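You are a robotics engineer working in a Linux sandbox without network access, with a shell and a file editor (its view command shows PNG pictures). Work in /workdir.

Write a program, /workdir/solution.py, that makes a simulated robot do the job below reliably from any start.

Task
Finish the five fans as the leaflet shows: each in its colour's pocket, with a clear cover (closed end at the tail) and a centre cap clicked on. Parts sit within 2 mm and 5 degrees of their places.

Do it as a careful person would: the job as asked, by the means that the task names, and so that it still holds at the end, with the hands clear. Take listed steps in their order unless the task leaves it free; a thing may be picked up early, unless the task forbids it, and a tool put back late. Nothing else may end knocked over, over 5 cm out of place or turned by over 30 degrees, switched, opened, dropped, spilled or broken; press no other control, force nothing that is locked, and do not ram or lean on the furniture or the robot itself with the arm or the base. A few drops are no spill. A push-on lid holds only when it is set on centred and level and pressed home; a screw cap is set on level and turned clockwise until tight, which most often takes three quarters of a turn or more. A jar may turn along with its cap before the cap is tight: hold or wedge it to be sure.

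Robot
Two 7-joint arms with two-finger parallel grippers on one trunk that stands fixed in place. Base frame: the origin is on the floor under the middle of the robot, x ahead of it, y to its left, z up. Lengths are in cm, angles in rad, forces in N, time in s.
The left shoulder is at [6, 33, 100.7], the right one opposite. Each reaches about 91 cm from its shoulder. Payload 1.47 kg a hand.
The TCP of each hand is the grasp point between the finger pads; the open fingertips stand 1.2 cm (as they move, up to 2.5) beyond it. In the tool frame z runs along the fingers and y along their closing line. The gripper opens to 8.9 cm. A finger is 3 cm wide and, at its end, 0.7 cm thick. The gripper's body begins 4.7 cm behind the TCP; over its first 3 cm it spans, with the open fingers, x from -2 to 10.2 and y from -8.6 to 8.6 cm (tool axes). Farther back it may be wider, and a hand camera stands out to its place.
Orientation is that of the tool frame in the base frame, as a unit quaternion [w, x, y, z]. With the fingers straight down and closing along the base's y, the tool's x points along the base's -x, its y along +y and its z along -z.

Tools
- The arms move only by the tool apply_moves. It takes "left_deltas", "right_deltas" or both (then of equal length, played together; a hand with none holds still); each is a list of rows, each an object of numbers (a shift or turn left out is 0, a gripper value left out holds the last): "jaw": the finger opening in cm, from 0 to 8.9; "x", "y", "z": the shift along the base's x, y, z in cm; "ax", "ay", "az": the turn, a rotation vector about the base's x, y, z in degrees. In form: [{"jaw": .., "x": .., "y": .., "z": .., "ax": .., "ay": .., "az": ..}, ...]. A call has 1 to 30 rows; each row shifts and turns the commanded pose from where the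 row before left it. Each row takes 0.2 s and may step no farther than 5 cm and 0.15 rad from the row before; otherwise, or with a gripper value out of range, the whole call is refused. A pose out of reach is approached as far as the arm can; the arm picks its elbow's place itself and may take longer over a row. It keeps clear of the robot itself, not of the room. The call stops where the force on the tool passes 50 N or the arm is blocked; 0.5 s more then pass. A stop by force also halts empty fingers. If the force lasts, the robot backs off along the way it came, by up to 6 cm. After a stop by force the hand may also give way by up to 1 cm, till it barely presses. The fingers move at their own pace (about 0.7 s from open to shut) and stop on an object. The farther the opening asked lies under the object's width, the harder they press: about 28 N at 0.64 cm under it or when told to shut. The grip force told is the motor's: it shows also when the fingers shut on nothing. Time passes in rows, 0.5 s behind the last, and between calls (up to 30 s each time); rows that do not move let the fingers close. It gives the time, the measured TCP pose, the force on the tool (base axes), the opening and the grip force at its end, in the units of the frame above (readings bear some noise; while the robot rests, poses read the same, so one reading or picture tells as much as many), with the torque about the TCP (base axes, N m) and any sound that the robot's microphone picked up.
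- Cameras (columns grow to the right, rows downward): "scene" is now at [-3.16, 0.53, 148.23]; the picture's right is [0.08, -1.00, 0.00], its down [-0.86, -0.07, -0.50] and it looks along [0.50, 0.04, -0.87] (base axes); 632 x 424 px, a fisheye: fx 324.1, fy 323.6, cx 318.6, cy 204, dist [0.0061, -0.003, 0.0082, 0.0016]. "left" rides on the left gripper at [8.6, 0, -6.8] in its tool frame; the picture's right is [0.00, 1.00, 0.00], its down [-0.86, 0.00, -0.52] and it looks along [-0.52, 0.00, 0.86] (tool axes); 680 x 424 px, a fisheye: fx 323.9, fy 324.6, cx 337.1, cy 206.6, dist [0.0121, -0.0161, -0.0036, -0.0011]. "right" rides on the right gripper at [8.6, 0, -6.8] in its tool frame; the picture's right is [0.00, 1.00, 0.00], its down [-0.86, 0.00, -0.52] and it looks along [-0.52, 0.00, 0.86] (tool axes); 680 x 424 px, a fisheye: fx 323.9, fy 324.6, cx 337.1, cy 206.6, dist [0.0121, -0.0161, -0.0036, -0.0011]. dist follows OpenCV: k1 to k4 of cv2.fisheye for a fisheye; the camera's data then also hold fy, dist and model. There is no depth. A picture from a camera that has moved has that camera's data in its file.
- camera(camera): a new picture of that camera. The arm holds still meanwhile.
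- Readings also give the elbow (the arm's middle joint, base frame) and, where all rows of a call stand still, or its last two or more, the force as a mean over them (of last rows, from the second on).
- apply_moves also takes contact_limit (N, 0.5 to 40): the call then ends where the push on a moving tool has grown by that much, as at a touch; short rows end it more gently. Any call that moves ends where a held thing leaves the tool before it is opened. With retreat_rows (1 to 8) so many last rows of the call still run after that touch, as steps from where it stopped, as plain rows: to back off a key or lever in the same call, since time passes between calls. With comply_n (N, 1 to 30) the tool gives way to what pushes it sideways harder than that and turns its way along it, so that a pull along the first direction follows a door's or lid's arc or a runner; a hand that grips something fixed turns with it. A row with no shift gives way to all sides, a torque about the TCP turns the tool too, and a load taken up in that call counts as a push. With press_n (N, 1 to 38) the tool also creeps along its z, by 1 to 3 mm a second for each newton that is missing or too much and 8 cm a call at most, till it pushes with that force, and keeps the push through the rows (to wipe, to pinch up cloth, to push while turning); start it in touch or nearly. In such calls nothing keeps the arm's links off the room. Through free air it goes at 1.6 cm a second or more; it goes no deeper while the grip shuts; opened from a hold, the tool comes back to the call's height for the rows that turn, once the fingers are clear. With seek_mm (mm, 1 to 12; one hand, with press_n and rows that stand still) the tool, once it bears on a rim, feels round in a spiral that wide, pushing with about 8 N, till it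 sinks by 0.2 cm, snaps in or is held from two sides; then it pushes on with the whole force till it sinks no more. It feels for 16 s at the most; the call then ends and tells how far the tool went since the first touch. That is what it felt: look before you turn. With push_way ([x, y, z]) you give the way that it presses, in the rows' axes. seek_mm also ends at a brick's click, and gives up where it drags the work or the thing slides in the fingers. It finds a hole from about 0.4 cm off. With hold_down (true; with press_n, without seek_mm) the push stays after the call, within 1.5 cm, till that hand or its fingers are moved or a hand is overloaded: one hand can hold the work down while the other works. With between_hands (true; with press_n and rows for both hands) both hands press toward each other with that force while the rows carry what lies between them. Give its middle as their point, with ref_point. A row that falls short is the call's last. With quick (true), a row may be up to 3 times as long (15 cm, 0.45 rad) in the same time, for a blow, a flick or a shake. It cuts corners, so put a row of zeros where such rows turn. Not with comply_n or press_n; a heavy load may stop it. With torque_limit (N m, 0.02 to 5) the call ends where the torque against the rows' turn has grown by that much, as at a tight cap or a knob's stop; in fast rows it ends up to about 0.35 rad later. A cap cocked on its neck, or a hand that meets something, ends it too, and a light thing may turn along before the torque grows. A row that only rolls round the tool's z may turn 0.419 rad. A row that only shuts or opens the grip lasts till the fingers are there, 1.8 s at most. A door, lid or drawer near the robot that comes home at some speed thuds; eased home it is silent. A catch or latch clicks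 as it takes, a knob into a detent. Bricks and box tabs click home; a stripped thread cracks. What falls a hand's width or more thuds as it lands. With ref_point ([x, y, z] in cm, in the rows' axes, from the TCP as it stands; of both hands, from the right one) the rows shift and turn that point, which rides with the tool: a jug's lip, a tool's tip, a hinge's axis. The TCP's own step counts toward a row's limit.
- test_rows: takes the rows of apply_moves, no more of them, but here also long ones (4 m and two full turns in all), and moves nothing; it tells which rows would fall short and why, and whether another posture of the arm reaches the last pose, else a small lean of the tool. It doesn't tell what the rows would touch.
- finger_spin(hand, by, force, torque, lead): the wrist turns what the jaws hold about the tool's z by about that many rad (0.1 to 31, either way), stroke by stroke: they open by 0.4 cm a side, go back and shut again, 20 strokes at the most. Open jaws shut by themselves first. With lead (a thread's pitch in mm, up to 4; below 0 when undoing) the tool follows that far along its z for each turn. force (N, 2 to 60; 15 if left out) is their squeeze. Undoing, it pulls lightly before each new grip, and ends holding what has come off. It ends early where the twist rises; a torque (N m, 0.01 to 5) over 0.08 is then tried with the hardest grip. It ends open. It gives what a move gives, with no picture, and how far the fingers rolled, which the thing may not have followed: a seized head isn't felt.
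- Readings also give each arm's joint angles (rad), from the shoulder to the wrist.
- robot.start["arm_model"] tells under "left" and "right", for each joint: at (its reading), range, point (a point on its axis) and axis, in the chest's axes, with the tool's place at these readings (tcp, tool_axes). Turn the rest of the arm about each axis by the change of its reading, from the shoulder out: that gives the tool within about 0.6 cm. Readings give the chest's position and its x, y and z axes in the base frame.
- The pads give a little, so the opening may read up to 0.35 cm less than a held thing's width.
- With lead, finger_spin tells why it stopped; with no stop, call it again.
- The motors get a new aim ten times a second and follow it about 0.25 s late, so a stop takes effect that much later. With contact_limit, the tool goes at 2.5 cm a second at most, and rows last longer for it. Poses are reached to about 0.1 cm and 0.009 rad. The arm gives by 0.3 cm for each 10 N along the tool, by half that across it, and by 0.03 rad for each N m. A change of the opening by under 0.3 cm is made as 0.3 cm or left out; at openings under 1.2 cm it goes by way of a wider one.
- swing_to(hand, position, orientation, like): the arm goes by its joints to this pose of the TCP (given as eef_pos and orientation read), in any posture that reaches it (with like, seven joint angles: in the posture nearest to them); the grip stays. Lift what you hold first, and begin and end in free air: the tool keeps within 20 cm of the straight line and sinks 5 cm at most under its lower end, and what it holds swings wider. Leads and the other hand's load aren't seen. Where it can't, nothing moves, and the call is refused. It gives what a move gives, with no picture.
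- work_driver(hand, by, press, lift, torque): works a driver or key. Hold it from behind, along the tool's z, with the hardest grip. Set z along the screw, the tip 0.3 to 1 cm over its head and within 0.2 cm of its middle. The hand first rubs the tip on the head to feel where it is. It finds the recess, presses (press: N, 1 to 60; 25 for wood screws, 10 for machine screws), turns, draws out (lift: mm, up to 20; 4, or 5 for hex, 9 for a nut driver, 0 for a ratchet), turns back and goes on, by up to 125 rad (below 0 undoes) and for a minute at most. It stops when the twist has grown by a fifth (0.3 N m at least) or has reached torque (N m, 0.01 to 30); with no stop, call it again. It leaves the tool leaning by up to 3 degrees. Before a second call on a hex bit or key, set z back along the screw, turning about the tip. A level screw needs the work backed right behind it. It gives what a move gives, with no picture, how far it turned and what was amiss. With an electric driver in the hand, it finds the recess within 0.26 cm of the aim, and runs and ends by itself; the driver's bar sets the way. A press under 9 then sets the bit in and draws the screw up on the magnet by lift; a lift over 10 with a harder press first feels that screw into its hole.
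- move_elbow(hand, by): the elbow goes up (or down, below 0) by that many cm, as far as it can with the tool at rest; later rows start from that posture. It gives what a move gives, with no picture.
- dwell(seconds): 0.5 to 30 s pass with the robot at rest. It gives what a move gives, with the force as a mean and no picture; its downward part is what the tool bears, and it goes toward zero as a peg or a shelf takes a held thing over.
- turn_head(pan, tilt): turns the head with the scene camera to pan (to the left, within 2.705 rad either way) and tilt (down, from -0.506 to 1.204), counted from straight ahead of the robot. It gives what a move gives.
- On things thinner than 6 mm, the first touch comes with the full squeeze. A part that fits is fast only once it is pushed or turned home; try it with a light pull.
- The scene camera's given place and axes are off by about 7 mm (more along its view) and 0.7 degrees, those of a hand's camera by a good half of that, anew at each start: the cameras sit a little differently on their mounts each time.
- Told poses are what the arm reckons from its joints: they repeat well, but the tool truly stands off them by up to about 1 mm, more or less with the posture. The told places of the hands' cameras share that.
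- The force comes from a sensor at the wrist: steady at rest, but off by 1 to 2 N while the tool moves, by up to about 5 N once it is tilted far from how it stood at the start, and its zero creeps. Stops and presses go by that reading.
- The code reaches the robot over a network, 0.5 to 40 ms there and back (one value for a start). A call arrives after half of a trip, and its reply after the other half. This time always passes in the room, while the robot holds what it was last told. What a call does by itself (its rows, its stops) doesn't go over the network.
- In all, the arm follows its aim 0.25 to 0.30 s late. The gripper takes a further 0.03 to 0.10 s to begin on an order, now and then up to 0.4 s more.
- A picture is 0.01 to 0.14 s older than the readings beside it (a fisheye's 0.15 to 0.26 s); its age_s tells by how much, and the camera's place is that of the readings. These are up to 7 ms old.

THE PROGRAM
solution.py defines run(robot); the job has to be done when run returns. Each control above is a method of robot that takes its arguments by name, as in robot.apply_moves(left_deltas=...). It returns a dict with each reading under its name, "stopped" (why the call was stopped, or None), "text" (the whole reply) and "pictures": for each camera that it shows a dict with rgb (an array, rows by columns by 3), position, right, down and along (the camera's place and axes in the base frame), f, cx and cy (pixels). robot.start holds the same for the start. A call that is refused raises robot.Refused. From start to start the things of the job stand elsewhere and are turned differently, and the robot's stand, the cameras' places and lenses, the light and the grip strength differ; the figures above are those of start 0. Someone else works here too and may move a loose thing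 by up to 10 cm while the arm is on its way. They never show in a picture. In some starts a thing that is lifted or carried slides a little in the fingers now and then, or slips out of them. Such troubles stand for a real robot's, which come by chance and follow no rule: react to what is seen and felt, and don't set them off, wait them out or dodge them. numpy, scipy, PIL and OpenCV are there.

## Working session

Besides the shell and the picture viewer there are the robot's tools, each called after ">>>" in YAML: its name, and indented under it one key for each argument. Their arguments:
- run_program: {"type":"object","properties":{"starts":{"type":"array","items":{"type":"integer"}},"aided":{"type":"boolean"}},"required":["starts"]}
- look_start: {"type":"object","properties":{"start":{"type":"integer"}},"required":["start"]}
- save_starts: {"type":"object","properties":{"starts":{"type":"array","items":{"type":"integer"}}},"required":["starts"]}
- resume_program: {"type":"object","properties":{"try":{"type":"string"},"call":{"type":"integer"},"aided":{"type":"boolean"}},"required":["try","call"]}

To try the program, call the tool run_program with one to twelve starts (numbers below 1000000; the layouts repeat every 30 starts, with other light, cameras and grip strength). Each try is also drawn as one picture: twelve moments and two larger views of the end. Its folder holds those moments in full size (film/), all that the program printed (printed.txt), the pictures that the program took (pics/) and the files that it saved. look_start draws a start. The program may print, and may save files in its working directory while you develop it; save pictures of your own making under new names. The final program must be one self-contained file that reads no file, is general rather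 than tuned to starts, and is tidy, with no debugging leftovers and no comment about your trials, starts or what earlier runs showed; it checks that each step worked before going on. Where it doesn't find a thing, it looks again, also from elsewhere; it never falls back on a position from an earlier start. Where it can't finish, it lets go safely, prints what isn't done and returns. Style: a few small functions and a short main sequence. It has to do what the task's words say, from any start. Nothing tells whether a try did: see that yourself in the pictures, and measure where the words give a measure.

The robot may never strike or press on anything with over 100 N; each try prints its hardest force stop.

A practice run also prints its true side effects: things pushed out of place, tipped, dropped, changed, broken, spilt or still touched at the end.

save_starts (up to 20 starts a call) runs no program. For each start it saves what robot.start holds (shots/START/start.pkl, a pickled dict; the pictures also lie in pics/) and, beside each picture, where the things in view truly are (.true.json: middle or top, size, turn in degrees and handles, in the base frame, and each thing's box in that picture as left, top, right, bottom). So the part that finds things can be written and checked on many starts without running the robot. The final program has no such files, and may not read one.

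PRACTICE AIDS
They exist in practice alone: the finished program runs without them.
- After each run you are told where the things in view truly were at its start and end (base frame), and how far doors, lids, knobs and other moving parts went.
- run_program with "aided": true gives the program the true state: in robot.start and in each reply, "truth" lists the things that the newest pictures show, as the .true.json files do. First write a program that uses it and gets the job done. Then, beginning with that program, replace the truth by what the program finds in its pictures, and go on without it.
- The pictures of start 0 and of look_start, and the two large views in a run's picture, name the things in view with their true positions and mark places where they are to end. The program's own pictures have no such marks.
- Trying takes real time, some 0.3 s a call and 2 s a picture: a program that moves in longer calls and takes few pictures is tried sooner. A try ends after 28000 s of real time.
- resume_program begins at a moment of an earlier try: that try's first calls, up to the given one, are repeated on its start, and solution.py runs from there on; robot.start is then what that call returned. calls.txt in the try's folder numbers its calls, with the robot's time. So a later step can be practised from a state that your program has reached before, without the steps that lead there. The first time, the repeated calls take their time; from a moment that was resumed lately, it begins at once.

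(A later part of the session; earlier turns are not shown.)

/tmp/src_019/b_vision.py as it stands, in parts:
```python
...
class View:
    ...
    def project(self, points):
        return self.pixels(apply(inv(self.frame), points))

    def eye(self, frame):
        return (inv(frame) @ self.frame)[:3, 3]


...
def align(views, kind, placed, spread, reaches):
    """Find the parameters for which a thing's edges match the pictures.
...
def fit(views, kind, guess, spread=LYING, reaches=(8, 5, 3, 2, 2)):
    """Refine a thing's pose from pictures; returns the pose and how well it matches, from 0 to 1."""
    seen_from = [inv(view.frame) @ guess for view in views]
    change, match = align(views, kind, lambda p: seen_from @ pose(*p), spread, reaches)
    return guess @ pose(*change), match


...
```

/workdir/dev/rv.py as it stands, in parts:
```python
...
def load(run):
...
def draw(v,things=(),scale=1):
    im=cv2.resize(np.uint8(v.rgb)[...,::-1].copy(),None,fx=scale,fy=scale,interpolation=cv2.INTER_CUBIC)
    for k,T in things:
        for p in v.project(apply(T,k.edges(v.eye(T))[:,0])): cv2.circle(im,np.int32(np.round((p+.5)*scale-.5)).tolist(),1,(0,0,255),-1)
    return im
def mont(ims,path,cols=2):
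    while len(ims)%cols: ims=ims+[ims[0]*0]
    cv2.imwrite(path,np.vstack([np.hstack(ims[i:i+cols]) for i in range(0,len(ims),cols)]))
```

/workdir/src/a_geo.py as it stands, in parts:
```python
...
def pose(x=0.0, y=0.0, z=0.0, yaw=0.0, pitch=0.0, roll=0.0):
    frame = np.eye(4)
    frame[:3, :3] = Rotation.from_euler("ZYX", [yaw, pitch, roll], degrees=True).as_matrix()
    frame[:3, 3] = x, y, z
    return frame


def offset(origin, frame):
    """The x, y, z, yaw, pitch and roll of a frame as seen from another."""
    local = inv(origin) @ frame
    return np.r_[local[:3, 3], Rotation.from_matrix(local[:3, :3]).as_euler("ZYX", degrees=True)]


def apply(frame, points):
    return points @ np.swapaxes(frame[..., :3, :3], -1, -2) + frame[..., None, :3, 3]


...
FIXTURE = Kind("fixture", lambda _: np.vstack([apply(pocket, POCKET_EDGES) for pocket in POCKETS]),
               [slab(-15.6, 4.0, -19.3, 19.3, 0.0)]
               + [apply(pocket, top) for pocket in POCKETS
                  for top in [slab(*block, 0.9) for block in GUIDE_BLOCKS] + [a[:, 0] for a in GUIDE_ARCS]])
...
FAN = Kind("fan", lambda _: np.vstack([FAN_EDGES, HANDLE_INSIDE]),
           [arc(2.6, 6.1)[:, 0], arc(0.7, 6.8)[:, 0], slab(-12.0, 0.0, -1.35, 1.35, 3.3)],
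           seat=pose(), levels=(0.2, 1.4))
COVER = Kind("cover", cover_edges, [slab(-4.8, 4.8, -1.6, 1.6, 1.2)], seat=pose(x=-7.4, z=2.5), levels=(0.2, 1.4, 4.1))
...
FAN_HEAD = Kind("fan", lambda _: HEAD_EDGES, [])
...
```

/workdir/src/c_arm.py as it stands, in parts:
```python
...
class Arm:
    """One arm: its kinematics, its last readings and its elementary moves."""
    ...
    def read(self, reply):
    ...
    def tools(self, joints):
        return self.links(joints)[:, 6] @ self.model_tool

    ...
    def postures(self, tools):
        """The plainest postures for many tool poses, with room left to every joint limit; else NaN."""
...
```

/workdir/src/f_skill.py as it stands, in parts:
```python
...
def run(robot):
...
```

>>> run_program:
  starts: [31,37,41,56]
  aided: true

```text
start 31: the program ran to its end; ended at 969 s after 692 calls; force stops 2, the hardest at 50 N; side effects: none; picture: runs/021_start31/film.png
truly, at the start (base frame, cm): unfinished fan middle [84.7, 42.5, 77.4], turned -7.0 degrees; unfinished fan middle [52.9, 36.9, 77.4], turned -99.0 degrees; unfinished fan middle [71.2, 40.6, 77.4], turned -101.0 degrees; unfinished fan middle [56.2, 50.1, 77.4], turned -96.0 degrees; unfinished fan middle [71.6, 58.8, 77.4], turned -89.0 degrees; handle cover middle [35.5, -11.3, 74.6], turned -138.0 degrees; centre cap middle [39.8, -23.3, 74.4], turned -34.0 degrees; handle cover middle [62.7, -19.3, 75.0], turned 0.0 degrees; centre cap middle [52.8, -35.9, 74.4], turned -135.0 degrees; handle cover middle [68.7, -19.1, 75.0], turned 3.0 degrees; centre cap middle [69.2, -31.6, 74.4], turned 20.0 degrees; handle cover middle [74.6, -18.9, 75.0], turned -2.0 degrees; centre cap middle [75.0, -26.9, 74.8], turned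 -88.0 degrees; handle cover middle [80.6, -18.7, 75.0], turned 4.0 degrees; centre cap middle [80.9, -26.7, 74.8], turned -88.0 degrees
truly, at the end (base frame, cm): unfinished fan middle [58.6, 27.0, 78.4], turned -90.0 degrees; unfinished fan middle [58.7, 19.5, 78.4], turned -90.0 degrees; unfinished fan middle [58.7, 12.0, 78.4], turned -90.0 degrees; unfinished fan middle [58.7, 4.5, 78.4], turned -90.0 degrees; unfinished fan middle [58.7, -3.0, 78.4], turned -90.0 degrees; handle cover middle [55.8, 27.0, 78.1], turned -90.0 degrees; centre cap middle [63.3, 27.1, 81.7], turned -37.0 degrees; handle cover middle [55.9, 19.5, 78.1], turned -90.0 degrees; handle cover middle [55.9, 12.0, 78.1], turned -90.0 degrees; centre cap middle [63.4, 12.1, 81.7], turned 120.0 degrees; handle cover middle [55.9, 4.5, 78.1], turned -90.0 degrees; centre cap middle [63.4, 4.6, 81.7], turned -46.0 degrees; handle cover middle [55.9, -3.0, 78.1], turned -90.0 degrees; centre cap middle [63.4, -3.0, 81.7], turned -68.0 degrees; push button middle [49.8, 76.0, 74.4], turned -90.0 degrees; guard badge middle [56.3, 76.0, 74.5], turned -90.0 degrees
Setback: the left arm was held up on its way.
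Setback: there is no room to put the fan down.
Setback: there is no room to put the fan down.
Setback: there is no room to put the fan down.
Setback: the left arm was held up on its way.
Setback: there is no room to put the fan down.
Setback: there is no room to put the fan down.
Setback: there is no room to put the fan down.
Setback: the part slipped out of the fingers.

start 37: the program ran to its end; ended at 837 s after 602 calls; force stops 0; side effects: none; picture: runs/021_start37/film.png
truly, at the start (base frame, cm): unfinished fan middle [92.4, 38.4, 77.4], turned -149.0 degrees; unfinished fan middle [55.4, 27.4, 77.4], turned -87.0 degrees; unfinished fan middle [76.2, 31.1, 77.4], turned -84.0 degrees; unfinished fan middle [55.4, 36.9, 77.4], turned -86.0 degrees; unfinished fan middle [59.2, 47.5, 77.4], turned 62.0 degrees; handle cover middle [54.3, -28.1, 75.0], turned 3.0 degrees; centre cap middle [54.3, -36.2, 74.8], turned -90.0 degrees; handle cover middle [60.3, -28.1, 75.0], turned -2.0 degrees; centre cap middle [47.4, -32.5, 74.4], turned 111.0 degrees; handle cover middle [66.3, -28.1, 75.0], turned 1.0 degrees; centre cap middle [66.3, -36.2, 74.8], turned -90.0 degrees; handle cover middle [72.3, -28.1, 75.0], turned -4.0 degrees; centre cap middle [58.8, -47.7, 74.4], turned -68.0 degrees; handle cover middle [90.1, -31.4, 74.6], turned -126.0 degrees; centre cap middle [79.8, -47.3, 74.4], turned 16.0 degrees
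truly, at the end (base frame, cm): unfinished fan middle [92.4, 38.4, 77.4], turned -149.0 degrees; unfinished fan middle [55.4, 27.4, 77.4], turned -87.0 degrees; unfinished fan middle [76.2, 31.1, 77.4], turned -84.0 degrees; unfinished fan middle [55.4, 36.9, 77.4], turned -86.0 degrees; unfinished fan middle [59.2, 47.5, 77.4], turned 62.0 degrees; handle cover middle [54.3, -28.1, 75.0], turned 3.0 degrees; centre cap middle [54.3, -36.2, 74.8], turned -90.0 degrees; handle cover middle [60.3, -28.1, 75.0], turned -2.0 degrees; centre cap middle [47.4, -32.5, 74.4], turned 111.0 degrees; handle cover middle [66.3, -28.1, 75.0], turned 1.0 degrees; centre cap middle [66.3, -36.2, 74.8], turned -90.0 degrees; handle cover middle [72.3, -28.1, 75.0], turned -4.0 degrees; centre cap middle [58.8, -47.7, 74.4], turned -68.0 degrees; handle cover middle [90.1, -31.4, 74.6], turned -126.0 degrees; centre cap middle [79.8, -47.3, 74.4], turned 16.0 degrees; push button middle [54.8, 66.0, 74.4], turned -90.0 degrees
Setback: no fan is to be seen.
Setback: no fan is to be seen.
Setback: no fan is to be seen.
Setback: no fan is to be seen.
Setback: no fan is to be seen.
Setback: no fan is to be seen.
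Setback: no fan is to be seen.
Setback: no fan is to be seen.
Setback: no fan is to be seen.
Not finished: 5 fans are not in place.

start 41: the program ran to its end; ended at 631 s after 462 calls; force stops 0; side effects: none; picture: runs/021_start41/film.png
truly, at the start (base frame, cm): unfinished fan middle [83.4, 38.2, 77.4], turned 101.0 degrees; unfinished fan middle [50.1, 27.6, 77.4], turned -91.0 degrees; unfinished fan middle [76.4, 28.5, 77.4], turned -96.0 degrees; unfinished fan middle [56.1, 35.8, 77.4], turned -91.0 degrees; unfinished fan middle [54.8, 50.9, 77.4], turned 176.0 degrees; handle cover middle [56.7, -27.9, 75.0], turned 2.0 degrees; centre cap middle [52.1, -43.7, 74.4], turned -6.0 degrees; handle cover middle [62.7, -28.0, 75.0], turned -3.0 degrees; centre cap middle [74.7, -46.2, 74.4], turned -69.0 degrees; handle cover middle [68.7, -28.1, 75.0], turned 0.0 degrees; centre cap middle [68.6, -36.2, 74.8], turned -91.0 degrees; handle cover middle [74.7, -28.2, 75.0], turned -5.0 degrees; centre cap middle [73.3, -37.4, 74.8], turned 15.0 degrees; handle cover middle [80.7, -28.3, 75.0], turned 1.0 degrees; centre cap middle [92.0, -23.1, 74.4], turned 24.0 degrees; flat parts tray middle [68.7, -30.2, 74.4], turned -91.0 degrees
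truly, at the end (base frame, cm): unfinished fan middle [63.7, 17.0, 78.4], turned -90.0 degrees; unfinished fan middle [63.6, 9.5, 78.4], turned -90.0 degrees; unfinished fan middle [63.7, 2.0, 78.4], turned -90.0 degrees; unfinished fan middle [63.7, -5.5, 78.4], turned -90.0 degrees; unfinished fan middle [63.6, -13.1, 78.4], turned -90.0 degrees; handle cover middle [60.9, 17.0, 78.1], turned -90.0 degrees; centre cap middle [52.1, -43.7, 74.4], turned -6.0 degrees; handle cover middle [60.8, 9.5, 78.1], turned -90.0 degrees; centre cap middle [74.7, -46.2, 74.4], turned -69.0 degrees; handle cover middle [60.9, 2.0, 78.1], turned -90.0 degrees; centre cap middle [68.6, -36.2, 74.8], turned -91.0 degrees; handle cover middle [74.7, -28.2, 75.0], turned -5.0 degrees; centre cap middle [73.3, -37.4, 74.8], turned 15.0 degrees; handle cover middle [80.7, -28.3, 75.0], turned 1.0 degrees; centre cap middle [92.0, -23.1, 74.4], turned 24.0 degrees; guard badge middle [61.3, 66.0, 74.5], turned -90.0 degrees
Setback: the fan is not where it should be.
Setback: the part slipped out of the fingers.
Setback: there is no place to look from.
Setback: there is no place to look from.
Setback: there is no place to look from.
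Setback: there is no place to look from.
Setback: there is no place to look from.
Setback: there is no place to look from.
Setback: there is no place to look from.
Setback: there is no place to look from.
Setback: there is no place to look from.
Not finished: 2 covers are not in place.

start 56: the program ran to its end; ended at 645 s after 467 calls; force stops 0; side effects: none; picture: runs/021_start56/film.png
truly, at the start (base frame, cm): unfinished fan middle [88.0, 27.3, 77.4], turned 173.0 degrees; unfinished fan middle [48.2, 16.7, 77.4], turned -78.0 degrees; unfinished fan middle [72.0, 20.7, 77.4], turned -92.0 degrees; unfinished fan middle [48.9, 26.0, 77.4], turned -92.0 degrees; unfinished fan middle [72.6, 37.9, 77.4], turned -15.0 degrees; handle cover middle [40.9, -35.3, 74.6], turned 13.0 degrees; centre cap middle [39.1, -47.2, 74.4], turned 160.0 degrees; handle cover middle [52.4, -39.4, 75.0], turned 156.0 degrees; centre cap middle [51.5, -54.9, 74.4], turned 176.0 degrees; handle cover middle [61.3, -38.1, 75.0], turned 1.0 degrees; centre cap middle [62.2, -46.9, 74.8], turned -171.0 degrees; handle cover middle [67.3, -38.1, 75.0], turned -4.0 degrees; centre cap middle [67.3, -46.2, 74.8], turned -90.0 degrees; handle cover middle [73.3, -38.1, 75.0], turned 2.0 degrees; centre cap middle [63.7, -55.9, 74.4], turned -59.0 degrees; flat parts tray middle [61.3, -40.2, 74.4], turned -90.0 degrees
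truly, at the end (base frame, cm): unfinished fan middle [58.7, 7.1, 78.4], turned -90.0 degrees; unfinished fan middle [58.7, -0.6, 78.4], turned -90.0 degrees; unfinished fan middle [58.7, -8.0, 78.4], turned -90.0 degrees; unfinished fan middle [58.6, -15.5, 78.4], turned -90.0 degrees; unfinished fan middle [58.5, -23.0, 78.4], turned -90.0 degrees; handle cover middle [55.9, 7.0, 78.1], turned -90.0 degrees; centre cap middle [39.1, -47.2, 74.4], turned 160.0 degrees; handle cover middle [55.9, -0.6, 78.1], turned -90.0 degrees; centre cap middle [51.5, -54.9, 74.4], turned 176.0 degrees; handle cover middle [55.9, -8.0, 78.1], turned -90.0 degrees; centre cap middle [62.2, -46.9, 74.8], turned -171.0 degrees; handle cover middle [67.3, -38.1, 75.0], turned -4.0 degrees; centre cap middle [67.3, -46.2, 74.8], turned -90.0 degrees; handle cover middle [73.3, -38.1, 75.0], turned 2.0 degrees; centre cap middle [63.7, -55.9, 74.4], turned -59.0 degrees; rechargeable cell middle [51.4, 66.5, 75.8], turned 180.0 degrees
Setback: the part slipped out of the fingers.
Setback: the part slipped out of the fingers.
Setback: there is no place to look from.
Setback: there is no place to look from.
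Setback: there is no place to look from.
Setback: there is no place to look from.
Setback: there is no place to look from.
Setback: there is no place to look from.
Setback: there is no place to look from.
Not finished: 2 covers are not in place.
```

```bash
cd /workdir && echo 31; grep -n -B4 -A3 "SETBACK\|>> swing\|missed" runs/021_start31/notes.txt | cut -c1-260 | head -60; echo 37; head -14 runs/021_start37/notes.txt | cut -c1-200
```

```text
31
39-[109 146] down 0.13
40-[111 147] refit 0.80 fan [0.04, -0.04, 0.01, -0.02, 0.02, 0.0] true [-0.12, 0.07, -0.01, -0.5]
41-[112 148] down -0.02
42-[113 149] closed 2.68 -0.01 0.03
43:[119 156] swing missed [1.23, 0.35, -0.04] None
44-[120 157]    >> unlike [0.6, 0.5, -0.08, 1.89, -0.09, 0.6, 0.6] [0.68, 0.25, -0.02, 2.27, -0.17, 0.52, 0.78]
45:[120 157]    >> swing_to stopped (left hand): the force on the tool passed its limit at 50 N (the readings are from after the stop); the commanded pose is now the measured one []
46:[120 157] swing missed [12.44, 0.45, 0.02] stopped (left hand): the force on the tool passed its limit at 50 N (the readings are from after the stop); the commanded pose is now the measured one
47:[120 157] SETBACK the left arm was held up on its way
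48:[120 157] SETBACK there is no room to put the fan down
49:[120 157] SETBACK there is no room to put the fan down
50:[120 157] SETBACK there is no room to put the fan down
51-[136 208] found 0.92 fan [38.58, 4.33, 74.04, 6.49, 0.08, 0.02] true [0.0, 0.06, -0.04, -0.49]
52-[136 208] hue [0.33, 0.42, 0.56, 0.01, 0.3]
53-[136 208] PLAN fan 3 right [38.58, 4.33, 74.04, 6.49] -> [63.26, 4.51, 75.0, -0.08] [-5.72, 0.0, 3.77, 0.0, -10.0, -0.0]
--
77-[192 285] down -0.05
78-[194 286] refit 0.78 fan [0.01, -0.02, -0.01, -0.05, 0.02, 0.01] true [-0.05, 0.25, -0.02, 0.39]
79-[195 287] down -0.03
80-[196 288] closed 2.68 -0.02 0.04
81:[204 299]    >> swing_to stopped (left hand): the force on the tool passed its limit at 50 N (the readings are from after the stop); the commanded pose is now the measured one []
82:[204 299] swing missed [0.32, 0.69, -1.27] stopped (left hand): the force on the tool passed its limit at 50 N (the readings are from after the stop); the commanded pose is now the measured one
83:[204 299] SETBACK the left arm was held up on its way
84:[204 299] SETBACK there is no room to put the fan down
85:[204 299] SETBACK there is no room to put the fan down
86:[204 299] SETBACK there is no room to put the fan down
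87-[219 348] found 0.92 fan [44.19, -3.58, 74.03, -1.96, -0.03, -0.03] true [0.1, 0.12, -0.03, -0.04]
88-[219 348] hue [0.28, 0.39, 0.26, 0.29, 0.01]
89-[219 348] PLAN fan 4 left [44.19, -3.58, 74.03, -1.96] -> [63.25, -2.99, 75.0, -0.08] [-5.72, 0.0, 3.77, 0.0, -10.0, -0.0]
--
202-[460 669] down -0.01
203-[462 670] refit 0.97 cover [-0.0, 0.01, -0.02, -0.08, -0.04, 0.02] true [-0.05, 0.02, 0.02, -0.02]
204-[463 670] down -0.04
205-[464 672] closed 3.51 0.03 0.04
206:[465 673]    >> swing_to stopped (right hand): the held thing left the tool; the commanded pose is now the measured one []
207:[465 673] SETBACK the part slipped out of the fingers
208-[477 686] found 0.89 cover [79.94, -18.19, 74.36, 82.85, 0.0, -0.02] true [-0.1, -0.07, 0.04, 0.15]
209-[477 686] found 1.00 cap [74.91, -26.92, 74.36, 0.1, 0.0, -0.02] true [0.09, 0.02, -0.01]
210-[477 686] found 1.00 cap [80.9, -26.7, 74.36, 0.09, -0.0, -0.02] true [-0.0, -0.0, -0.01]
37
[5 10] fixture [68.88, 3.48, 74.97, 0.62, -0.02, 0.0] 0.88
[23 29] calibrated 6 [-0.04, 0.16, 0.25, 0.17, 0.07, 0.12, -0.11, 0.04, -0.01, 0.07, -0.01, 0.02] 0.77
[42 52] calibrated 6 [0.08, 0.23, 0.75, 0.11, 0.13, -0.06, -0.01, -0.3, -0.01, 0.31, -0.0, -0.0] 0.96
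[42 52] leaflet [91.04, 1.87, 74.0, -0.25, 0.0, -0.0] 0.72
[42 52] tray [66.35, -30.22, 73.99, -0.06, -0.0, 0.0] 0.82
[60 73] found 0.99 cover [90.22, -31.4, 74.02, -35.97, -0.06, -0.03] true [-0.1, -0.07, -0.02, -0.03]
[60 73] found 0.99 cover [66.32, -28.08, 74.34, 91.0, 0.02, 0.01] true [-0.02, 0.02, 0.06, -0.0]
[60 73] found 0.98 cover [60.31, -28.08, 74.4, 87.96, -0.04, 0.01] true [-0.02, 0.01, 0.0, 0.04]
[60 73] found 0.96 cover [54.31, -28.09, 74.44, 93.03, -0.09, -0.01] true [-0.01, 0.02, -0.04, -0.03]
[60 73] found 0.90 cover [72.34, -28.07, 74.4, 85.99, -0.02, -0.02] true [-0.03, 0.04, 0.0, 0.01]
[60 73] found 1.00 cap [54.33, -36.2, 74.4, -0.0, 0.0, 0.0] true [-0.03, 0.0, -0.05]
[60 73] found 1.00 cap [47.5, -32.52, 74.01, 0.06, 0.01, 0.01] true [-0.1, 0.02, -0.06]
[60 73] found 1.00 cap [79.83, -47.27, 74.03, 0.01, 0.0, -0.01] true [-0.03, -0.03, -0.08]
[60 73] found 1.00 cap [58.85, -47.65, 73.99, 0.01, 0.0, -0.01] true [-0.05, -0.05, -0.04]
```

```bash
cd /workdir && for s in 41 56; do echo $s; grep -B3 -A4 "slipped" runs/021_start$s/notes.txt | cut -c1-220; done; grep -h "wall \|ends" runs/021_start*/notes.txt | grep -v cpu | cut -c1-130 | awk '{$1="";$2="";print}' | head -54
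```

```text
41
[102 141] down -0.02
[103 142] closed 2.69 0.01 -0.00
[105 144]    >> swing_to stopped (left hand): the held thing left the tool; the commanded pose is now the measured one []
[105 144] SETBACK the part slipped out of the fingers
[116 156] found 0.88 fan [56.11, 25.29, 73.98, 0.69, -0.09, -0.02] true [-0.01, -0.0, 0.02, 0.31]
[116 156] hue [0.61, 0.04, 0.48, 0.4, 0.38]
[116 156] PLAN fan 1 left [56.11, 25.29, 73.98, 0.69] -> [68.22, 9.46, 74.99, 0.05] [-5.72, 0.0, 3.77, 0.0, -10.0, -0.0]
[120 164] refit 0.95 fan [-0.01, -0.01, -0.03, 0.06, -0.01, 0.02] true [-0.0, 0.01, 0.05, 0.25]
56
[282 396] down -0.07
[283 397] closed 3.24 0.07 0.07
[287 403]    >> swing_to stopped (right hand): the held thing left the tool; the commanded pose is now the measured one []
[287 403] SETBACK the part slipped out of the fingers
[298 416] found 0.99 cover [41.42, -18.73, 74.01, 122.55, 0.05, -0.01] true [-0.02, -0.08, -0.01, -179.55]
[304 424] refit 0.98 cover [-0.04, -0.02, 0.04, 0.04, 0.0, -0.0] true [0.02, -0.06, -0.06, -179.6]
[304 424] wall 1 0.76 [18.86, 0.1, 18.53] 191.30 290.20 464.75 0.36
[304 424] wall -1 0.76 [-18.89, 0.19, 18.52] 180.35 134.22 473.61 -0.16
--
[314 437] down 0.01
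[315 438] closed 3.24 0.02 -0.01
[317 441]    >> swing_to stopped (left hand): the held thing left the tool; the commanded pose is now the measured one []
[317 441] SETBACK the part slipped out of the fingers
[331 458] found 0.98 cover [40.77, -1.16, 74.0, 178.28, -0.01, 0.01] true [-0.03, -0.06, 0.0, 179.72]
[337 464] refit 1.00 cover [-0.04, 0.01, 0.03, -0.1, 0.0, 0.01] true [0.01, -0.07, -0.02, 179.82]
[337 464] wall 1 0.61 [16.1, -6.18, 18.46] 198.09 345.14 483.12 0.52
[337 464] wall -1 0.76 [-18.85, 0.24, 18.53] 160.76 139.98 470.05 -0.07
  wall 1 0.74 [18.93, 0.48, 19.22] 153.31 130.28 435.21 -0.08
  wall -1 0.76 [-19.41, 0.46, 19.28] 182.51 393.26 486.24 0.69
  ends cover [35.58, -11.41, 74.04, -48.26, 0.11, -0.0] true [-0.13, 0.01, -0.04, 0.26]
  wall 1 0.72 [18.82, 0.46, 19.38] 137.44 337.09 436.94 0.67
  wall -1 0.70 [-18.19, -1.31, 19.23] 137.90 135.15 435.81 -0.01
  ends cover [62.6, -19.34, 74.43, 89.88, -0.07, 0.0] true [0.04, -0.1, -0.03, 0.12]
  wall -1 0.72 [-18.83, -0.43, 19.37] 130.05 316.76 419.42 0.65
  ends cover [68.56, -19.05, 74.41, 93.11, 0.01, -0.03] true [-0.06, -0.14, -0.01, -0.11]
  wall -1 0.72 [-18.82, -0.35, 19.44] 123.52 319.38 404.72 0.70
  ends cover [74.54, -18.83, 74.42, 88.04, -0.03, -0.01] true [-0.07, -0.06, -0.02, -0.04]
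  wall -1 0.73 [-18.9, -0.44, 19.4] 117.63 310.11 398.77 0.68
  ends cover [80.55, -18.58, 74.43, 94.12, -0.06, -0.07] true [-0.12, -0.04, -0.03, -0.12]
  wall -1 0.72 [-18.71, -0.43, 19.43] 121.41 327.17 401.87 0.73
  ends cover [79.88, -18.23, 74.45, 82.85, -0.09, -0.05] true [-0.05, -0.13, -0.05, 0.15]
  ends cover [42.28, -11.86, 74.11, -0.19, 0.0, -0.04] true [0.02, -0.04, -0.11, 0.19]
  wall 1 0.79 [19.05, 0.47, 17.99] 206.23 202.54 555.94 -0.01
  wall -1 0.78 [-18.76, 0.26, 17.93] 201.90 341.44 532.33 0.42
  ends cover [56.62, -27.78, 74.47, 92.21, -0.05, -0.03] true [-0.13, -0.07, -0.07, -0.21]
  wall 1 0.79 [18.99, 0.36, 17.96] 189.61 188.67 531.05 -0.00
  wall -1 0.78 [-18.75, 0.09, 17.89] 168.00 322.13 494.28 0.47
  ends cover [62.64, -27.87, 74.44, 87.22, 0.01, -0.02] true [-0.12, -0.06, -0.04, -0.22]
  wall 1 0.76 [18.42, 2.29, 17.85] 180.58 171.61 526.35 -0.03
  wall -1 0.78 [-18.67, 0.13, 17.81] 197.04 372.81 574.70 0.47
  ends cover [68.61, -28.01, 74.45, 90.23, -0.03, -0.04] true [-0.09, -0.09, -0.05, -0.23]
  wall 1 0.81 [19.78, -3.62, 18.5] 201.91 158.76 483.66 -0.15
  wall -1 0.77 [-18.95, 0.22, 18.48] 206.63 297.13 492.15 0.32
  ends cover [40.88, -35.27, 74.03, 102.81, -0.05, -0.0] true [-0.03, -0.02, -0.03, 0.19]
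  wall 1 0.77 [19.1, -0.1, 18.47] 141.47 122.20 415.65 -0.07
  wall -1 0.76 [-18.88, 0.0, 18.45] 140.15 237.85 459.72 0.31
  ends cover [52.39, -39.51, 74.43, -113.85, 0.01, -0.01] true [-0.11, -0.04, -0.03, -0.15]
  wall 1 0.76 [18.86, 0.1, 18.53] 191.30 290.20 464.75 0.36
  wall -1 0.76 [-18.89, 0.19, 18.52] 180.35 134.22 473.61 -0.16
  ends cover [41.46, -18.75, 74.06, -57.4, -0.05, 0.01] true [-0.02, 0.06, -0.06, 0.4]
  wall 1 0.61 [16.1, -6.18, 18.46] 198.09 345.14 483.12 0.52
  wall -1 0.76 [-18.85, 0.24, 18.53] 160.76 139.98 470.05 -0.07
  ends cover [40.81, -1.17, 74.02, -1.82, 0.01, -0.03] true [-0.01, 0.07, -0.02, -0.18]
  wall 1 0.77 [18.95, 0.01, 18.42] 134.41 244.00 391.07 0.43
  wall -1 0.77 [-18.98, 0.05, 18.46] 150.71 132.49 448.61 -0.06
  ends cover [61.27, -38.19, 74.46, 90.93, -0.01, -0.02] true [0.08, -0.03, -0.06, 0.07]
```

```bash
cd /workdir && ls runs/021_start31 runs/021_start31/film; sed -n 30,38p runs/021_start31/notes.txt | cut -c1-200; sed -n 72,76p runs/021_start31/notes.txt | cut -c1-200; sed -n '113,122p;196,206p' runs/021_start31/calls.txt | cut -c1-200; grep -c missed runs/021_*/notes.txt; grep -h missed runs/021_*/notes.txt | cut -c1-80
```

```text
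runs/021_start31:
calls.txt
dbg.pkl
film
film.png
notes.txt
pics
printed.txt
solution.py

runs/021_start31/film:
00_0s.png
01_35s.png
02_57s.png
03_98s.png
04_143s.png
05_214s.png
06_330s.png
07_408s.png
08_561s.png
09_771s.png
10_857s.png
11_969s.png
[91 123] down -0.04
[92 124] closed 2.72 0.02 0.04
[97 129] refit 0.78 fan [-0.09, -0.03, 0.02, 0.28, 0.49, 0.01] true [-0.0, 0.13, -0.0, -0.06]
[97 129] refit 0.75 fixture [0.07, -0.16, 0.09, 0.1, 0.05, -0.02] 
[99 135] fan at [0.03, 0.01, 0.04, -0.09, 0.23, 0.07]
[103 138] refit 0.87 fan [0.02, 0.03, -0.06, 0.08, 0.14, 0.16] true [0.05, 0.12, -0.02, -0.1]
[103 138] PLACED fan 1
[103 138] PLAN fan 3 left [60.98, 49.57, 73.96, -5.82] -> [63.26, 4.51, 75.0, -0.08] [-5.72, 0.0, 3.77, 0.0, -10.0, -0.0]
[108 143] refit 0.92 fan [-0.03, -0.0, 0.04, 0.34, 0.1, -0.01] true [-0.08, 0.03, -0.0, -0.53]
[181 272] fan at [0.04, -0.03, 0.04, -0.17, 0.21, 0.07]
[185 274] refit 0.90 fan [0.04, -0.01, -0.08, -0.19, 0.15, 0.15] true [0.06, 0.17, -0.01, 0.16]
[185 274] PLACED fan 2
[185 274] PLAN fan 4 left [76.34, 58.68, 74.03, 0.65] -> [63.25, -2.99, 75.0, -0.08] [-5.72, 0.0, 3.77, 0.0, -10.0, -0.0]
[191 281] refit 0.96 fan [-0.0, -0.02, 0.0, 0.01, 0.11, 0.01] true [-0.04, 0.23, -0.03, 0.34]
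113 148.8 s apply_moves
114 149.6 s swing_to
115 150.9 s swing_to
116 152.4 s swing_to
117 153.6 s swing_to
118 155.3 s swing_to
119 156.4 s swing_to
120 157.3 s swing_to
121 188.2 s swing_to
122 189.3 s swing_to
196 287.8 s apply_moves
197 288.8 s swing_to
198 289.6 s swing_to
199 291.8 s swing_to
200 293.1 s swing_to
201 294.8 s swing_to
202 296.2 s swing_to
203 297.3 s swing_to
204 298.6 s swing_to
205 329.5 s swing_to
206 330.4 s swing_to
runs/021_start31/notes.txt:3
runs/021_start37/notes.txt:0
runs/021_start41/notes.txt:0
runs/021_start56/notes.txt:0
[119 156] swing missed [1.23, 0.35, -0.04] None
[120 157] swing missed [12.44, 0.45, 0.02] stopped (left hand): the force on the
[204 299] swing missed [0.32, 0.69, -1.27] stopped (left hand): the force on the
```

```bash
cd /workdir && cat > /tmp/a.py <<'EOF'
exec(open('dev/rv.py').read())
V,F=load('021_start37'); cs=[c for c in V.calls if 60<c<=82]; print(cs)
mont([draw(V[c]) for c in cs[:4]],'v/a.png')
EOF
python3 /tmp/a.py
```

```text
[64, 67, 70, 73, 76, 79]
```

View /workdir/v/a.png

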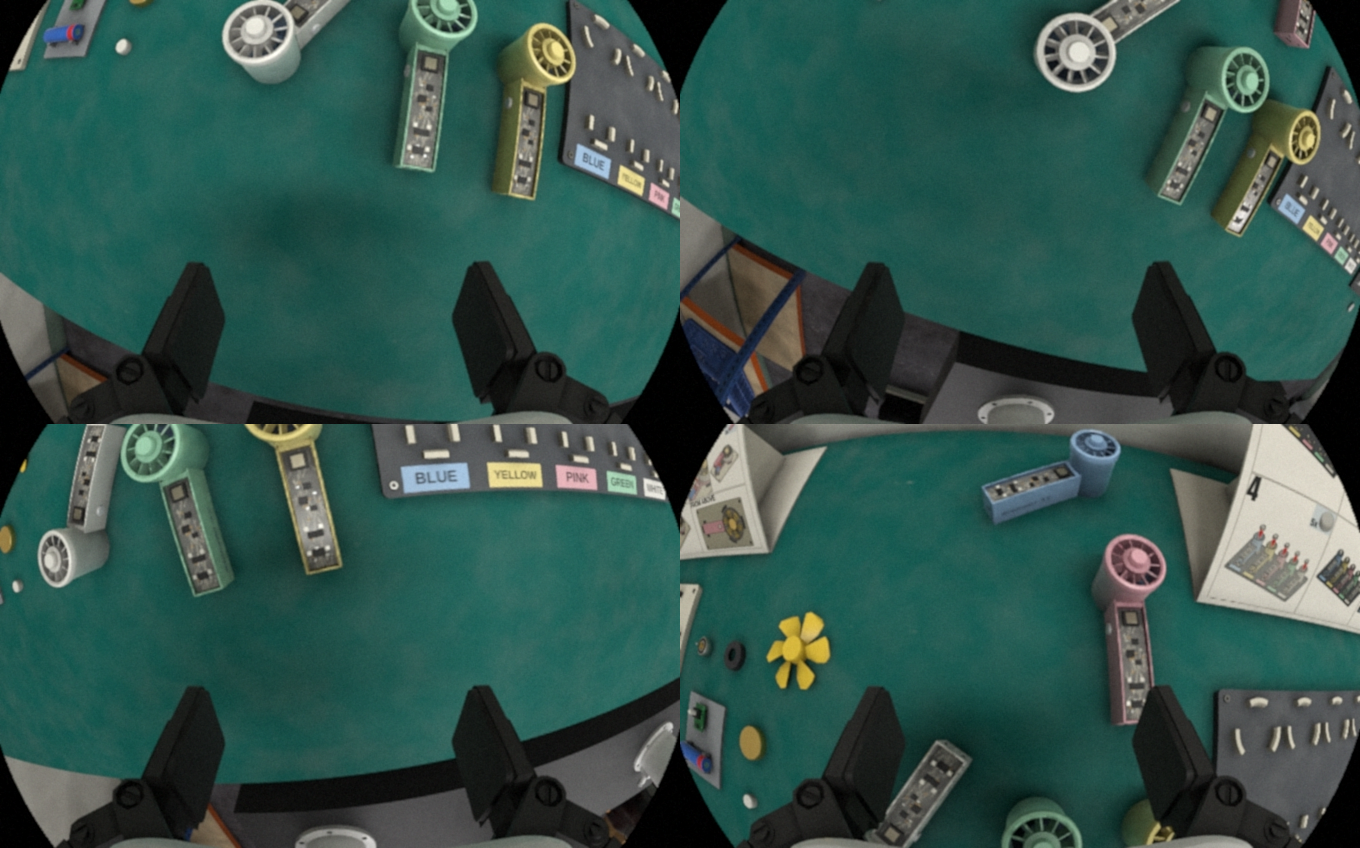

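```bash
cd /workdir && cat > /tmp/a.py <<'EOF'
exec(open('dev/rv.py').read())
V,F=load('021_start37'); cs=[c for c in V.calls if 60<c<=82]; vs=[V[c] for c in cs]
seen={}
for v in vs:
    for k,T,t in map(_tpose,v.truth):
        if k is FAN: seen[tuple(t['centre'])]=T
print(offset(np.eye(4),inv(vs[0].told)@vs[0].frame))
for T in seen.values():
    P,m=fit(vs,FAN,T); print(offset(np.eye(4),T)[:4],offset(T,P),m,[round(fit([v],FAN,T)[1],2) for v in vs], fit(vs,FAN_HEAD,T)[1])
T=list(seen.values())[1]; ims=[]
for v in vs[:3]:
    P,m=fit(vs,FAN,T); im=draw(v,[(FAN,P)],3); c=np.int32(v.project(apply(P,np.array([[-4.,0,4]])))[0]*3)
    im=cv2.copyMakeBorder(im,300,300,300,300,0); ims.append(im[c[1]+20:c[1]+580,c[0]+100:c[0]+500])
mont(ims,'v/a.png',3)
EOF
python3 /tmp/a.py
```

```text
[-0.04  0.16  0.25  0.17  0.07  0.12]
[ 94.82  34.37  74.   -59.  ] [ 0.01 -0.01  0.04 -0.02  0.09  0.05] 0.5855855855855856 [np.float64(0.0), np.float64(0.0), np.float64(0.0), np.float64(0.87), np.float64(0.98), np.float64(0.94)] 0.47692307692307695
[60.09 27.65 74.    3.  ] [ 0.06 -0.14 -0.03 -0.43  0.11  0.16] 0.598159509202454 [np.float64(0.98), np.float64(0.83), np.float64(0.99), np.float64(0.0), np.float64(0.0), np.float64(0.0)] 0.7272727272727273
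[80.87 31.59 74.    6.  ] [ 0.12 -0.11 -0.14 -0.61 -0.13  0.09] 0.625 [np.float64(0.0), np.float64(0.0), np.float64(0.0), np.float64(0.98), np.float64(0.95), np.float64(0.89)] 0.6354166666666666
[60.09 37.23 74.    4.  ] [ 0.05 -0.04 -0.04  0.52  0.43  0.04] 0.5101449275362319 [np.float64(0.97), np.float64(0.95), np.float64(0.99), np.float64(0.0), np.float64(0.0), np.float64(0.0)] 0.6363636363636364
[ 55.05  49.71  74.   152.  ] [-0.08 -0.02 -0.01 -0.1  -0.18  0.  ] 0.503957783641161 [np.float64(0.91), np.float64(0.99), np.float64(0.95), np.float64(0.95), np.float64(0.85), np.float64(0.0)] 0.5520833333333334
```

View /workdir/v/a.png

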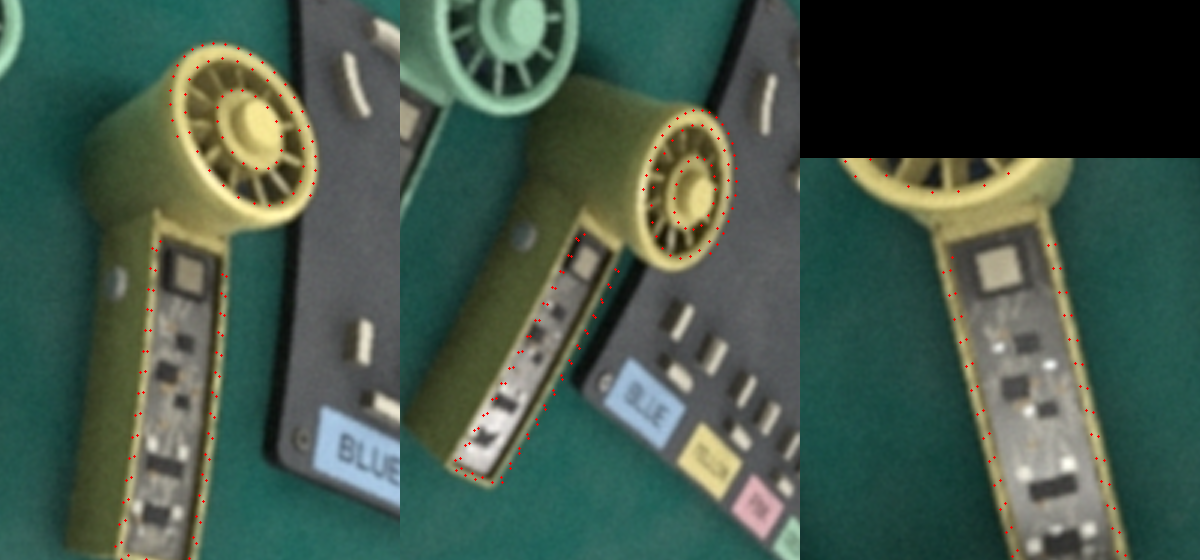

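```bash
cd /workdir && cat > /tmp/a.py <<'EOF'
exec(open('dev/rv.py').read())
for run,Fx,Fy in(('021_start37',68.3,2),):
  V,F=load(run)
  for cs in ([c for c in V.calls if c<=23],[c for c in V.calls if 23<c<=42]):
    vs=[V[c] for c in cs]; print(cs, vs[0].focal, vs[0].centre, vs[0].lens)
    guess=pose(Fx,Fy,75)
    for reaches in ((14, 10, 6, 4, 3, 2, 1.5, 1.5),(14,14,10,10,6,6,4,4,3,3,2,2,1.5,1.5)):
        ch,m=align(vs, FIXTURE, lambda p: [inv(v.told @ pose(*p[:6])) @ guess @ pose(*p[6:]) for v in vs],[0.5] * 6 + [1, 1, 0.02, 2, 0.02, 0.02], reaches)
        print(ch,m)
    for v in vs:
        v.frame=v.told@pose(*ch[:6]); G=guess@pose(*ch[6:])
        P,m=fit([v],FIXTURE,G,(.5,.5,.5,1,1,1)); print('  ',offset(G,P),round(m,2), round(fit([v],FIXTURE,G,(.001,)*6)[1],2))
EOF
python3 /tmp/a.py; grep -h calibrated runs/02[1]*/notes.txt runs/019*/notes.txt | cut -c1-150
```

```text
[8, 11, 14, 17, 20, 23] [323.9 324.6] [337.1 206.6] [-0.0011, -0.0036, -0.0161, 0.0121, 1.0]
[-0.04  0.16  0.25  0.17  0.07  0.12  0.07 -0.08 -0.01 -0.31 -0.01  0.02] 0.7743589743589744
[-0.05  0.17  0.25  0.16  0.08  0.13  0.07 -0.08 -0.01 -0.3  -0.01  0.02] 0.7715099715099715
   [ 0.   -0.13  0.05 -0.09  0.    0.24] 0.98 0.73
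   [-0.02  0.02 -0.07  0.02 -0.04  0.27] 0.96 0.96
   [ 0.    0.   -0.   -0.01 -0.26  0.33] 0.92 0.82
   [-0.01 -0.28  0.14 -0.13 -0.06  0.15] 0.98 0.5
   [ 0.03  0.03  0.02 -0.01 -0.27  0.27] 0.88 0.85
   [-0.03 -0.05  0.02 -0.12 -0.15  0.33] 0.97 0.9
[27, 30, 33, 36, 39, 42] [323.9 324.6] [337.1 206.6] [-0.0011, -0.0036, -0.0161, 0.0121, 1.0]
[ 0.08  0.23  0.75  0.11  0.13 -0.06  0.05  0.02 -0.01 -0.   -0.   -0.  ] 0.9615384615384616
[ 0.08  0.23  0.75  0.11  0.13 -0.06  0.05  0.02 -0.01 -0.   -0.   -0.  ] 0.9615384615384616
   [ 0.01  0.    0.01  0.02  0.02 -0.06] 0.98 0.98
   [-0.   -0.01 -0.01  0.01  0.09 -0.04] 0.99 1.0
   [ 0.   -0.   -0.03  0.02  0.02 -0.02] 0.91 0.91
   [-0.01  0.01  0.03 -0.01 -0.04 -0.06] 0.98 0.98
   [ 0.    0.   -0.    0.01 -0.03 -0.01] 0.91 0.9
   [-0.01  0.    0.01  0.02  0.02 -0.02] 0.99 0.99
[24 30] calibrated 6 [0.23, -0.43, -0.5, 0.09, 0.1, -0.26, 0.23, -0.57, 0.08, -0.13, 0.02, -0.01] 0.96
[44 52] calibrated 6 [-0.14, -0.19, -0.57, 0.41, 0.12, 0.1, 0.35, 0.14, 0.0, -0.14, 0.0, -0.01] 0.95
[23 29] calibrated 6 [-0.04, 0.16, 0.25, 0.17, 0.07, 0.12, -0.11, 0.04, -0.01, 0.07, -0.01, 0.02] 0.77
[42 52] calibrated 6 [0.08, 0.23, 0.75, 0.11, 0.13, -0.06, -0.01, -0.3, -0.01, 0.31, -0.0, -0.0] 0.96
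[23 29] calibrated 6 [0.18, -0.25, -0.19, 0.27, -0.56, -0.48, -0.1, 0.21, 0.02, 0.55, 0.01, 0.01] 0.94
[42 51] calibrated 6 [-0.29, -0.08, 0.99, -0.07, -0.19, 0.09, 0.29, 0.31, -0.01, -0.02, 0.0, -0.0] 0.96
[24 30] calibrated 6 [0.05, 0.2, 0.74, -0.46, -0.02, 0.01, -0.01, 0.36, 0.05, 0.64, 0.01, -0.01] 0.95
[44 52] calibrated 6 [0.08, 0.02, 0.42, 0.31, 0.64, -0.24, -0.03, -0.42, -0.01, -0.22, -0.0, -0.0] 0.96
[23 29] calibrated 6 [0.24, 0.42, 0.45, 0.06, 0.16, 0.01, -0.27, 0.02, 0.03, 0.72, 0.01, -0.0] 0.93
[43 53] calibrated 6 [-0.35, -0.0, -0.65, -0.17, 0.13, -0.17, -0.32, 0.34, -0.0, 0.93, -0.0, -0.01] 0.95
[23 27] calibrated 6 [0.23, -0.06, 0.31, -0.17, -0.3, -0.29, 0.07, 0.23, 0.03, 0.52, 0.01, -0.0] 0.96
[43 50] calibrated 6 [-0.25, -0.06, 0.04, 0.13, -0.12, 0.05, -0.06, 0.46, -0.0, -0.06, 0.0, -0.0] 0.94
[23 27] calibrated 6 [0.09, 0.09, 1.44, 0.15, 0.06, -0.08, 0.25, 0.29, 0.05, -0.76, 0.01, 0.01] 0.94
[43 51] calibrated 6 [0.06, 0.39, -0.14, 0.19, 0.27, 0.28, -0.1, -0.01, -0.02, -0.05, -0.0, -0.0] 0.95
[23 27] calibrated 6 [-0.21, -0.1, 0.27, -0.41, -0.35, -0.35, 0.33, 0.38, 0.06, 0.48, 0.01, -0.0] 0.96
[42 51] calibrated 6 [0.09, 0.59, -0.72, -0.03, -0.38, 0.29, -0.49, 0.05, -0.01, -0.24, 0.0, -0.0] 0.96
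```

```bash
cd /workdir && cat > dev/t8.py <<'EOF'
exec(open('dev/rv.py').read())
class R: pass
r=R(); r.start=pickle.load(open('shots/7/start.pkl','rb'))
def go(run,Fx,Fy,sp):
  V,F=load(run); D=pickle.load(open(f'runs/{run}/dbg.pkl','rb'))['views']
  for name in('left','right'):
    arm=Arm(r,name); cs=[d[0] for d in D if d[1]==name]; vs=[V[c] for c in cs[:6]]; ts=[V[c] for c in cs[6:12]]
    for v in vs+ts: v.q=arm.postures(v.tool[None])[0]
    guess=pose(Fx,Fy,75)
    def frames(vs,p):
        q=np.array([v.q for v in vs]); return arm.tools(q+np.radians(p[12:]))@inv(arm.tools(q))@np.array([v.told for v in vs])@pose(*p[:6])
    for s in sp:
        ch,m=align(vs, FIXTURE, lambda p: inv(frames(vs,p)) @ guess @ pose(*p[6:12]),[0.5] * 6 + [1, 1, 0.02, 2, 0.02, 0.02]+list(s), (14, 10, 6, 4, 3, 2, 1.5, 1.5))
        for v,f in zip(ts,frames(ts,ch)): v.frame=f
        seen={}
        for v in ts:
            for k,T,t in map(_tpose,v.truth):
                if k is (FAN if name=='left' else COVER): seen[tuple(t['centre'])]=(k,T)
        res=[(fit(ts,k,T),T) for k,T in seen.values()]
        print(run[4:],name,'%.2f'%m,ch[:6],ch[6:12][[0,1,3]],ch[12:],np.array([x[0][1] for x in res]),'err %.2f'%np.mean([norm(offset(T,x[0])[:3]) for x,T in res]))
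sp=[[1e-4]*7,[.02,.05,.05,.05,.15,.15,1e-4]]
go('021_start37',68.3,2,sp); go('021_start31',63.3,12,sp);go('021_start41',68.3,2,sp);go('021_start56',63.3,-8,sp)
EOF
timeout 500 python3 dev/t8.py
```

```text
start37 left 0.77 [-0.04  0.16  0.25  0.17  0.07  0.12] [ 0.07 -0.08 -0.31] [-0. -0.  0. -0.  0.  0. -0.] [0.59 0.6  0.62 0.52 0.51] err 0.11
start37 left 0.95 [-0.02  0.23  0.17  0.26  0.04  0.11] [-0.14 -0.24 -0.18] [-0.    0.04  0.01  0.06  0.47  0.07 -0.  ] [0.94 0.93 0.96 0.96 0.91] err 0.31
start37 right 0.96 [ 0.08  0.23  0.75  0.11  0.13 -0.06] [ 0.05  0.02 -0.  ] [0. 0. 0. 0. 0. 0. 0.] [0.96 0.98 0.99 0.9  0.99] err 0.06
start37 right 0.96 [ 0.1   0.25  0.74  0.12  0.08 -0.02] [ 0.01 -0.   -0.03] [ 0.   -0.01  0.    0.    0.02  0.07  0.  ] [0.97 0.98 0.99 0.91 0.99] err 0.06
start31 left 0.96 [ 0.23 -0.43 -0.5   0.09  0.1  -0.26] [ 0.01 -0.13  0.06] [-0.  0. -0.  0. -0. -0. -0.] [0.91 0.9  0.9  0.84 0.96] err 0.15
start31 left 0.96 [ 0.2  -0.33 -0.58  0.05  0.16 -0.08] [-0.04 -0.07  0.09] [-0.    0.1  -0.02  0.09 -0.07 -0.08 -0.  ] [0.87 0.91 0.87 0.91 0.95] err 0.12
start31 right 0.95 [-0.14 -0.19 -0.57  0.41  0.12  0.1 ] [-0.03  0.01 -0.08] [-0.  0.  0. -0.  0.  0.  0.] [1.   0.94 1.   0.96 0.84] err 0.10
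start31 right 0.95 [-0.12 -0.18 -0.57  0.45  0.09  0.11] [-0.04  0.   -0.13] [-0.    0.01 -0.01 -0.01  0.03  0.02  0.  ] [1.   0.9  1.   0.96 0.9 ] err 0.10
start41 left 0.94 [ 0.18 -0.25 -0.19  0.27 -0.56 -0.48] [0.04 0.05 0.07] [ 0.  0.  0.  0.  0.  0. -0.] [0.89 0.89 0.81 0.95 0.92] err 0.06
start41 left 0.94 [ 0.17 -0.2  -0.22  0.24 -0.54 -0.39] [0.01 0.04 0.12] [ 0.    0.03 -0.    0.04  0.06 -0.04 -0.  ] [0.91 0.89 0.86 0.96 0.9 ] err 0.06
start41 right 0.96 [-0.29 -0.08  0.99 -0.07 -0.19  0.09] [-0.07 -0.04  0.05] [-0. -0.  0. -0.  0.  0.  0.] [0.96 0.98 0.95 0.98 0.98] err 0.10
start41 right 0.96 [-0.29 -0.09  1.   -0.06 -0.19  0.07] [-0.06 -0.03  0.03] [-0.   -0.01 -0.   -0.02  0.02  0.01  0.  ] [0.97 0.98 0.99 1.   1.  ] err 0.09
start56 left 0.95 [ 0.05  0.2   0.74 -0.46 -0.02  0.01] [ 0.02 -0.02  0.18] [ 0.  0. -0.  0. -0. -0.  0.] [0.9  0.92 0.94 0.92 0.95] err 0.07
start56 left 0.95 [ 0.02  0.28  0.69 -0.43  0.03  0.13] [-0.04  0.04  0.12] [ 0.    0.04  0.    0.06 -0.07 -0.01  0.  ] [0.94 0.94 0.92 0.94 0.95] err 0.10
start56 right 0.96 [ 0.08  0.02  0.42  0.31  0.64 -0.24] [-0.01 -0.04 -0.04] [ 0. -0.  0. -0.  0.  0. -0.] [1.   0.98 0.99 0.88 0.99] err 0.04
start56 right 0.96 [ 0.08  0.01  0.43  0.3   0.65 -0.25] [-0.03 -0.04 -0.03] [ 0.   -0.03  0.    0.01  0.02  0.03 -0.  ] [1.   0.98 0.99 0.88 0.99] err 0.04
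```

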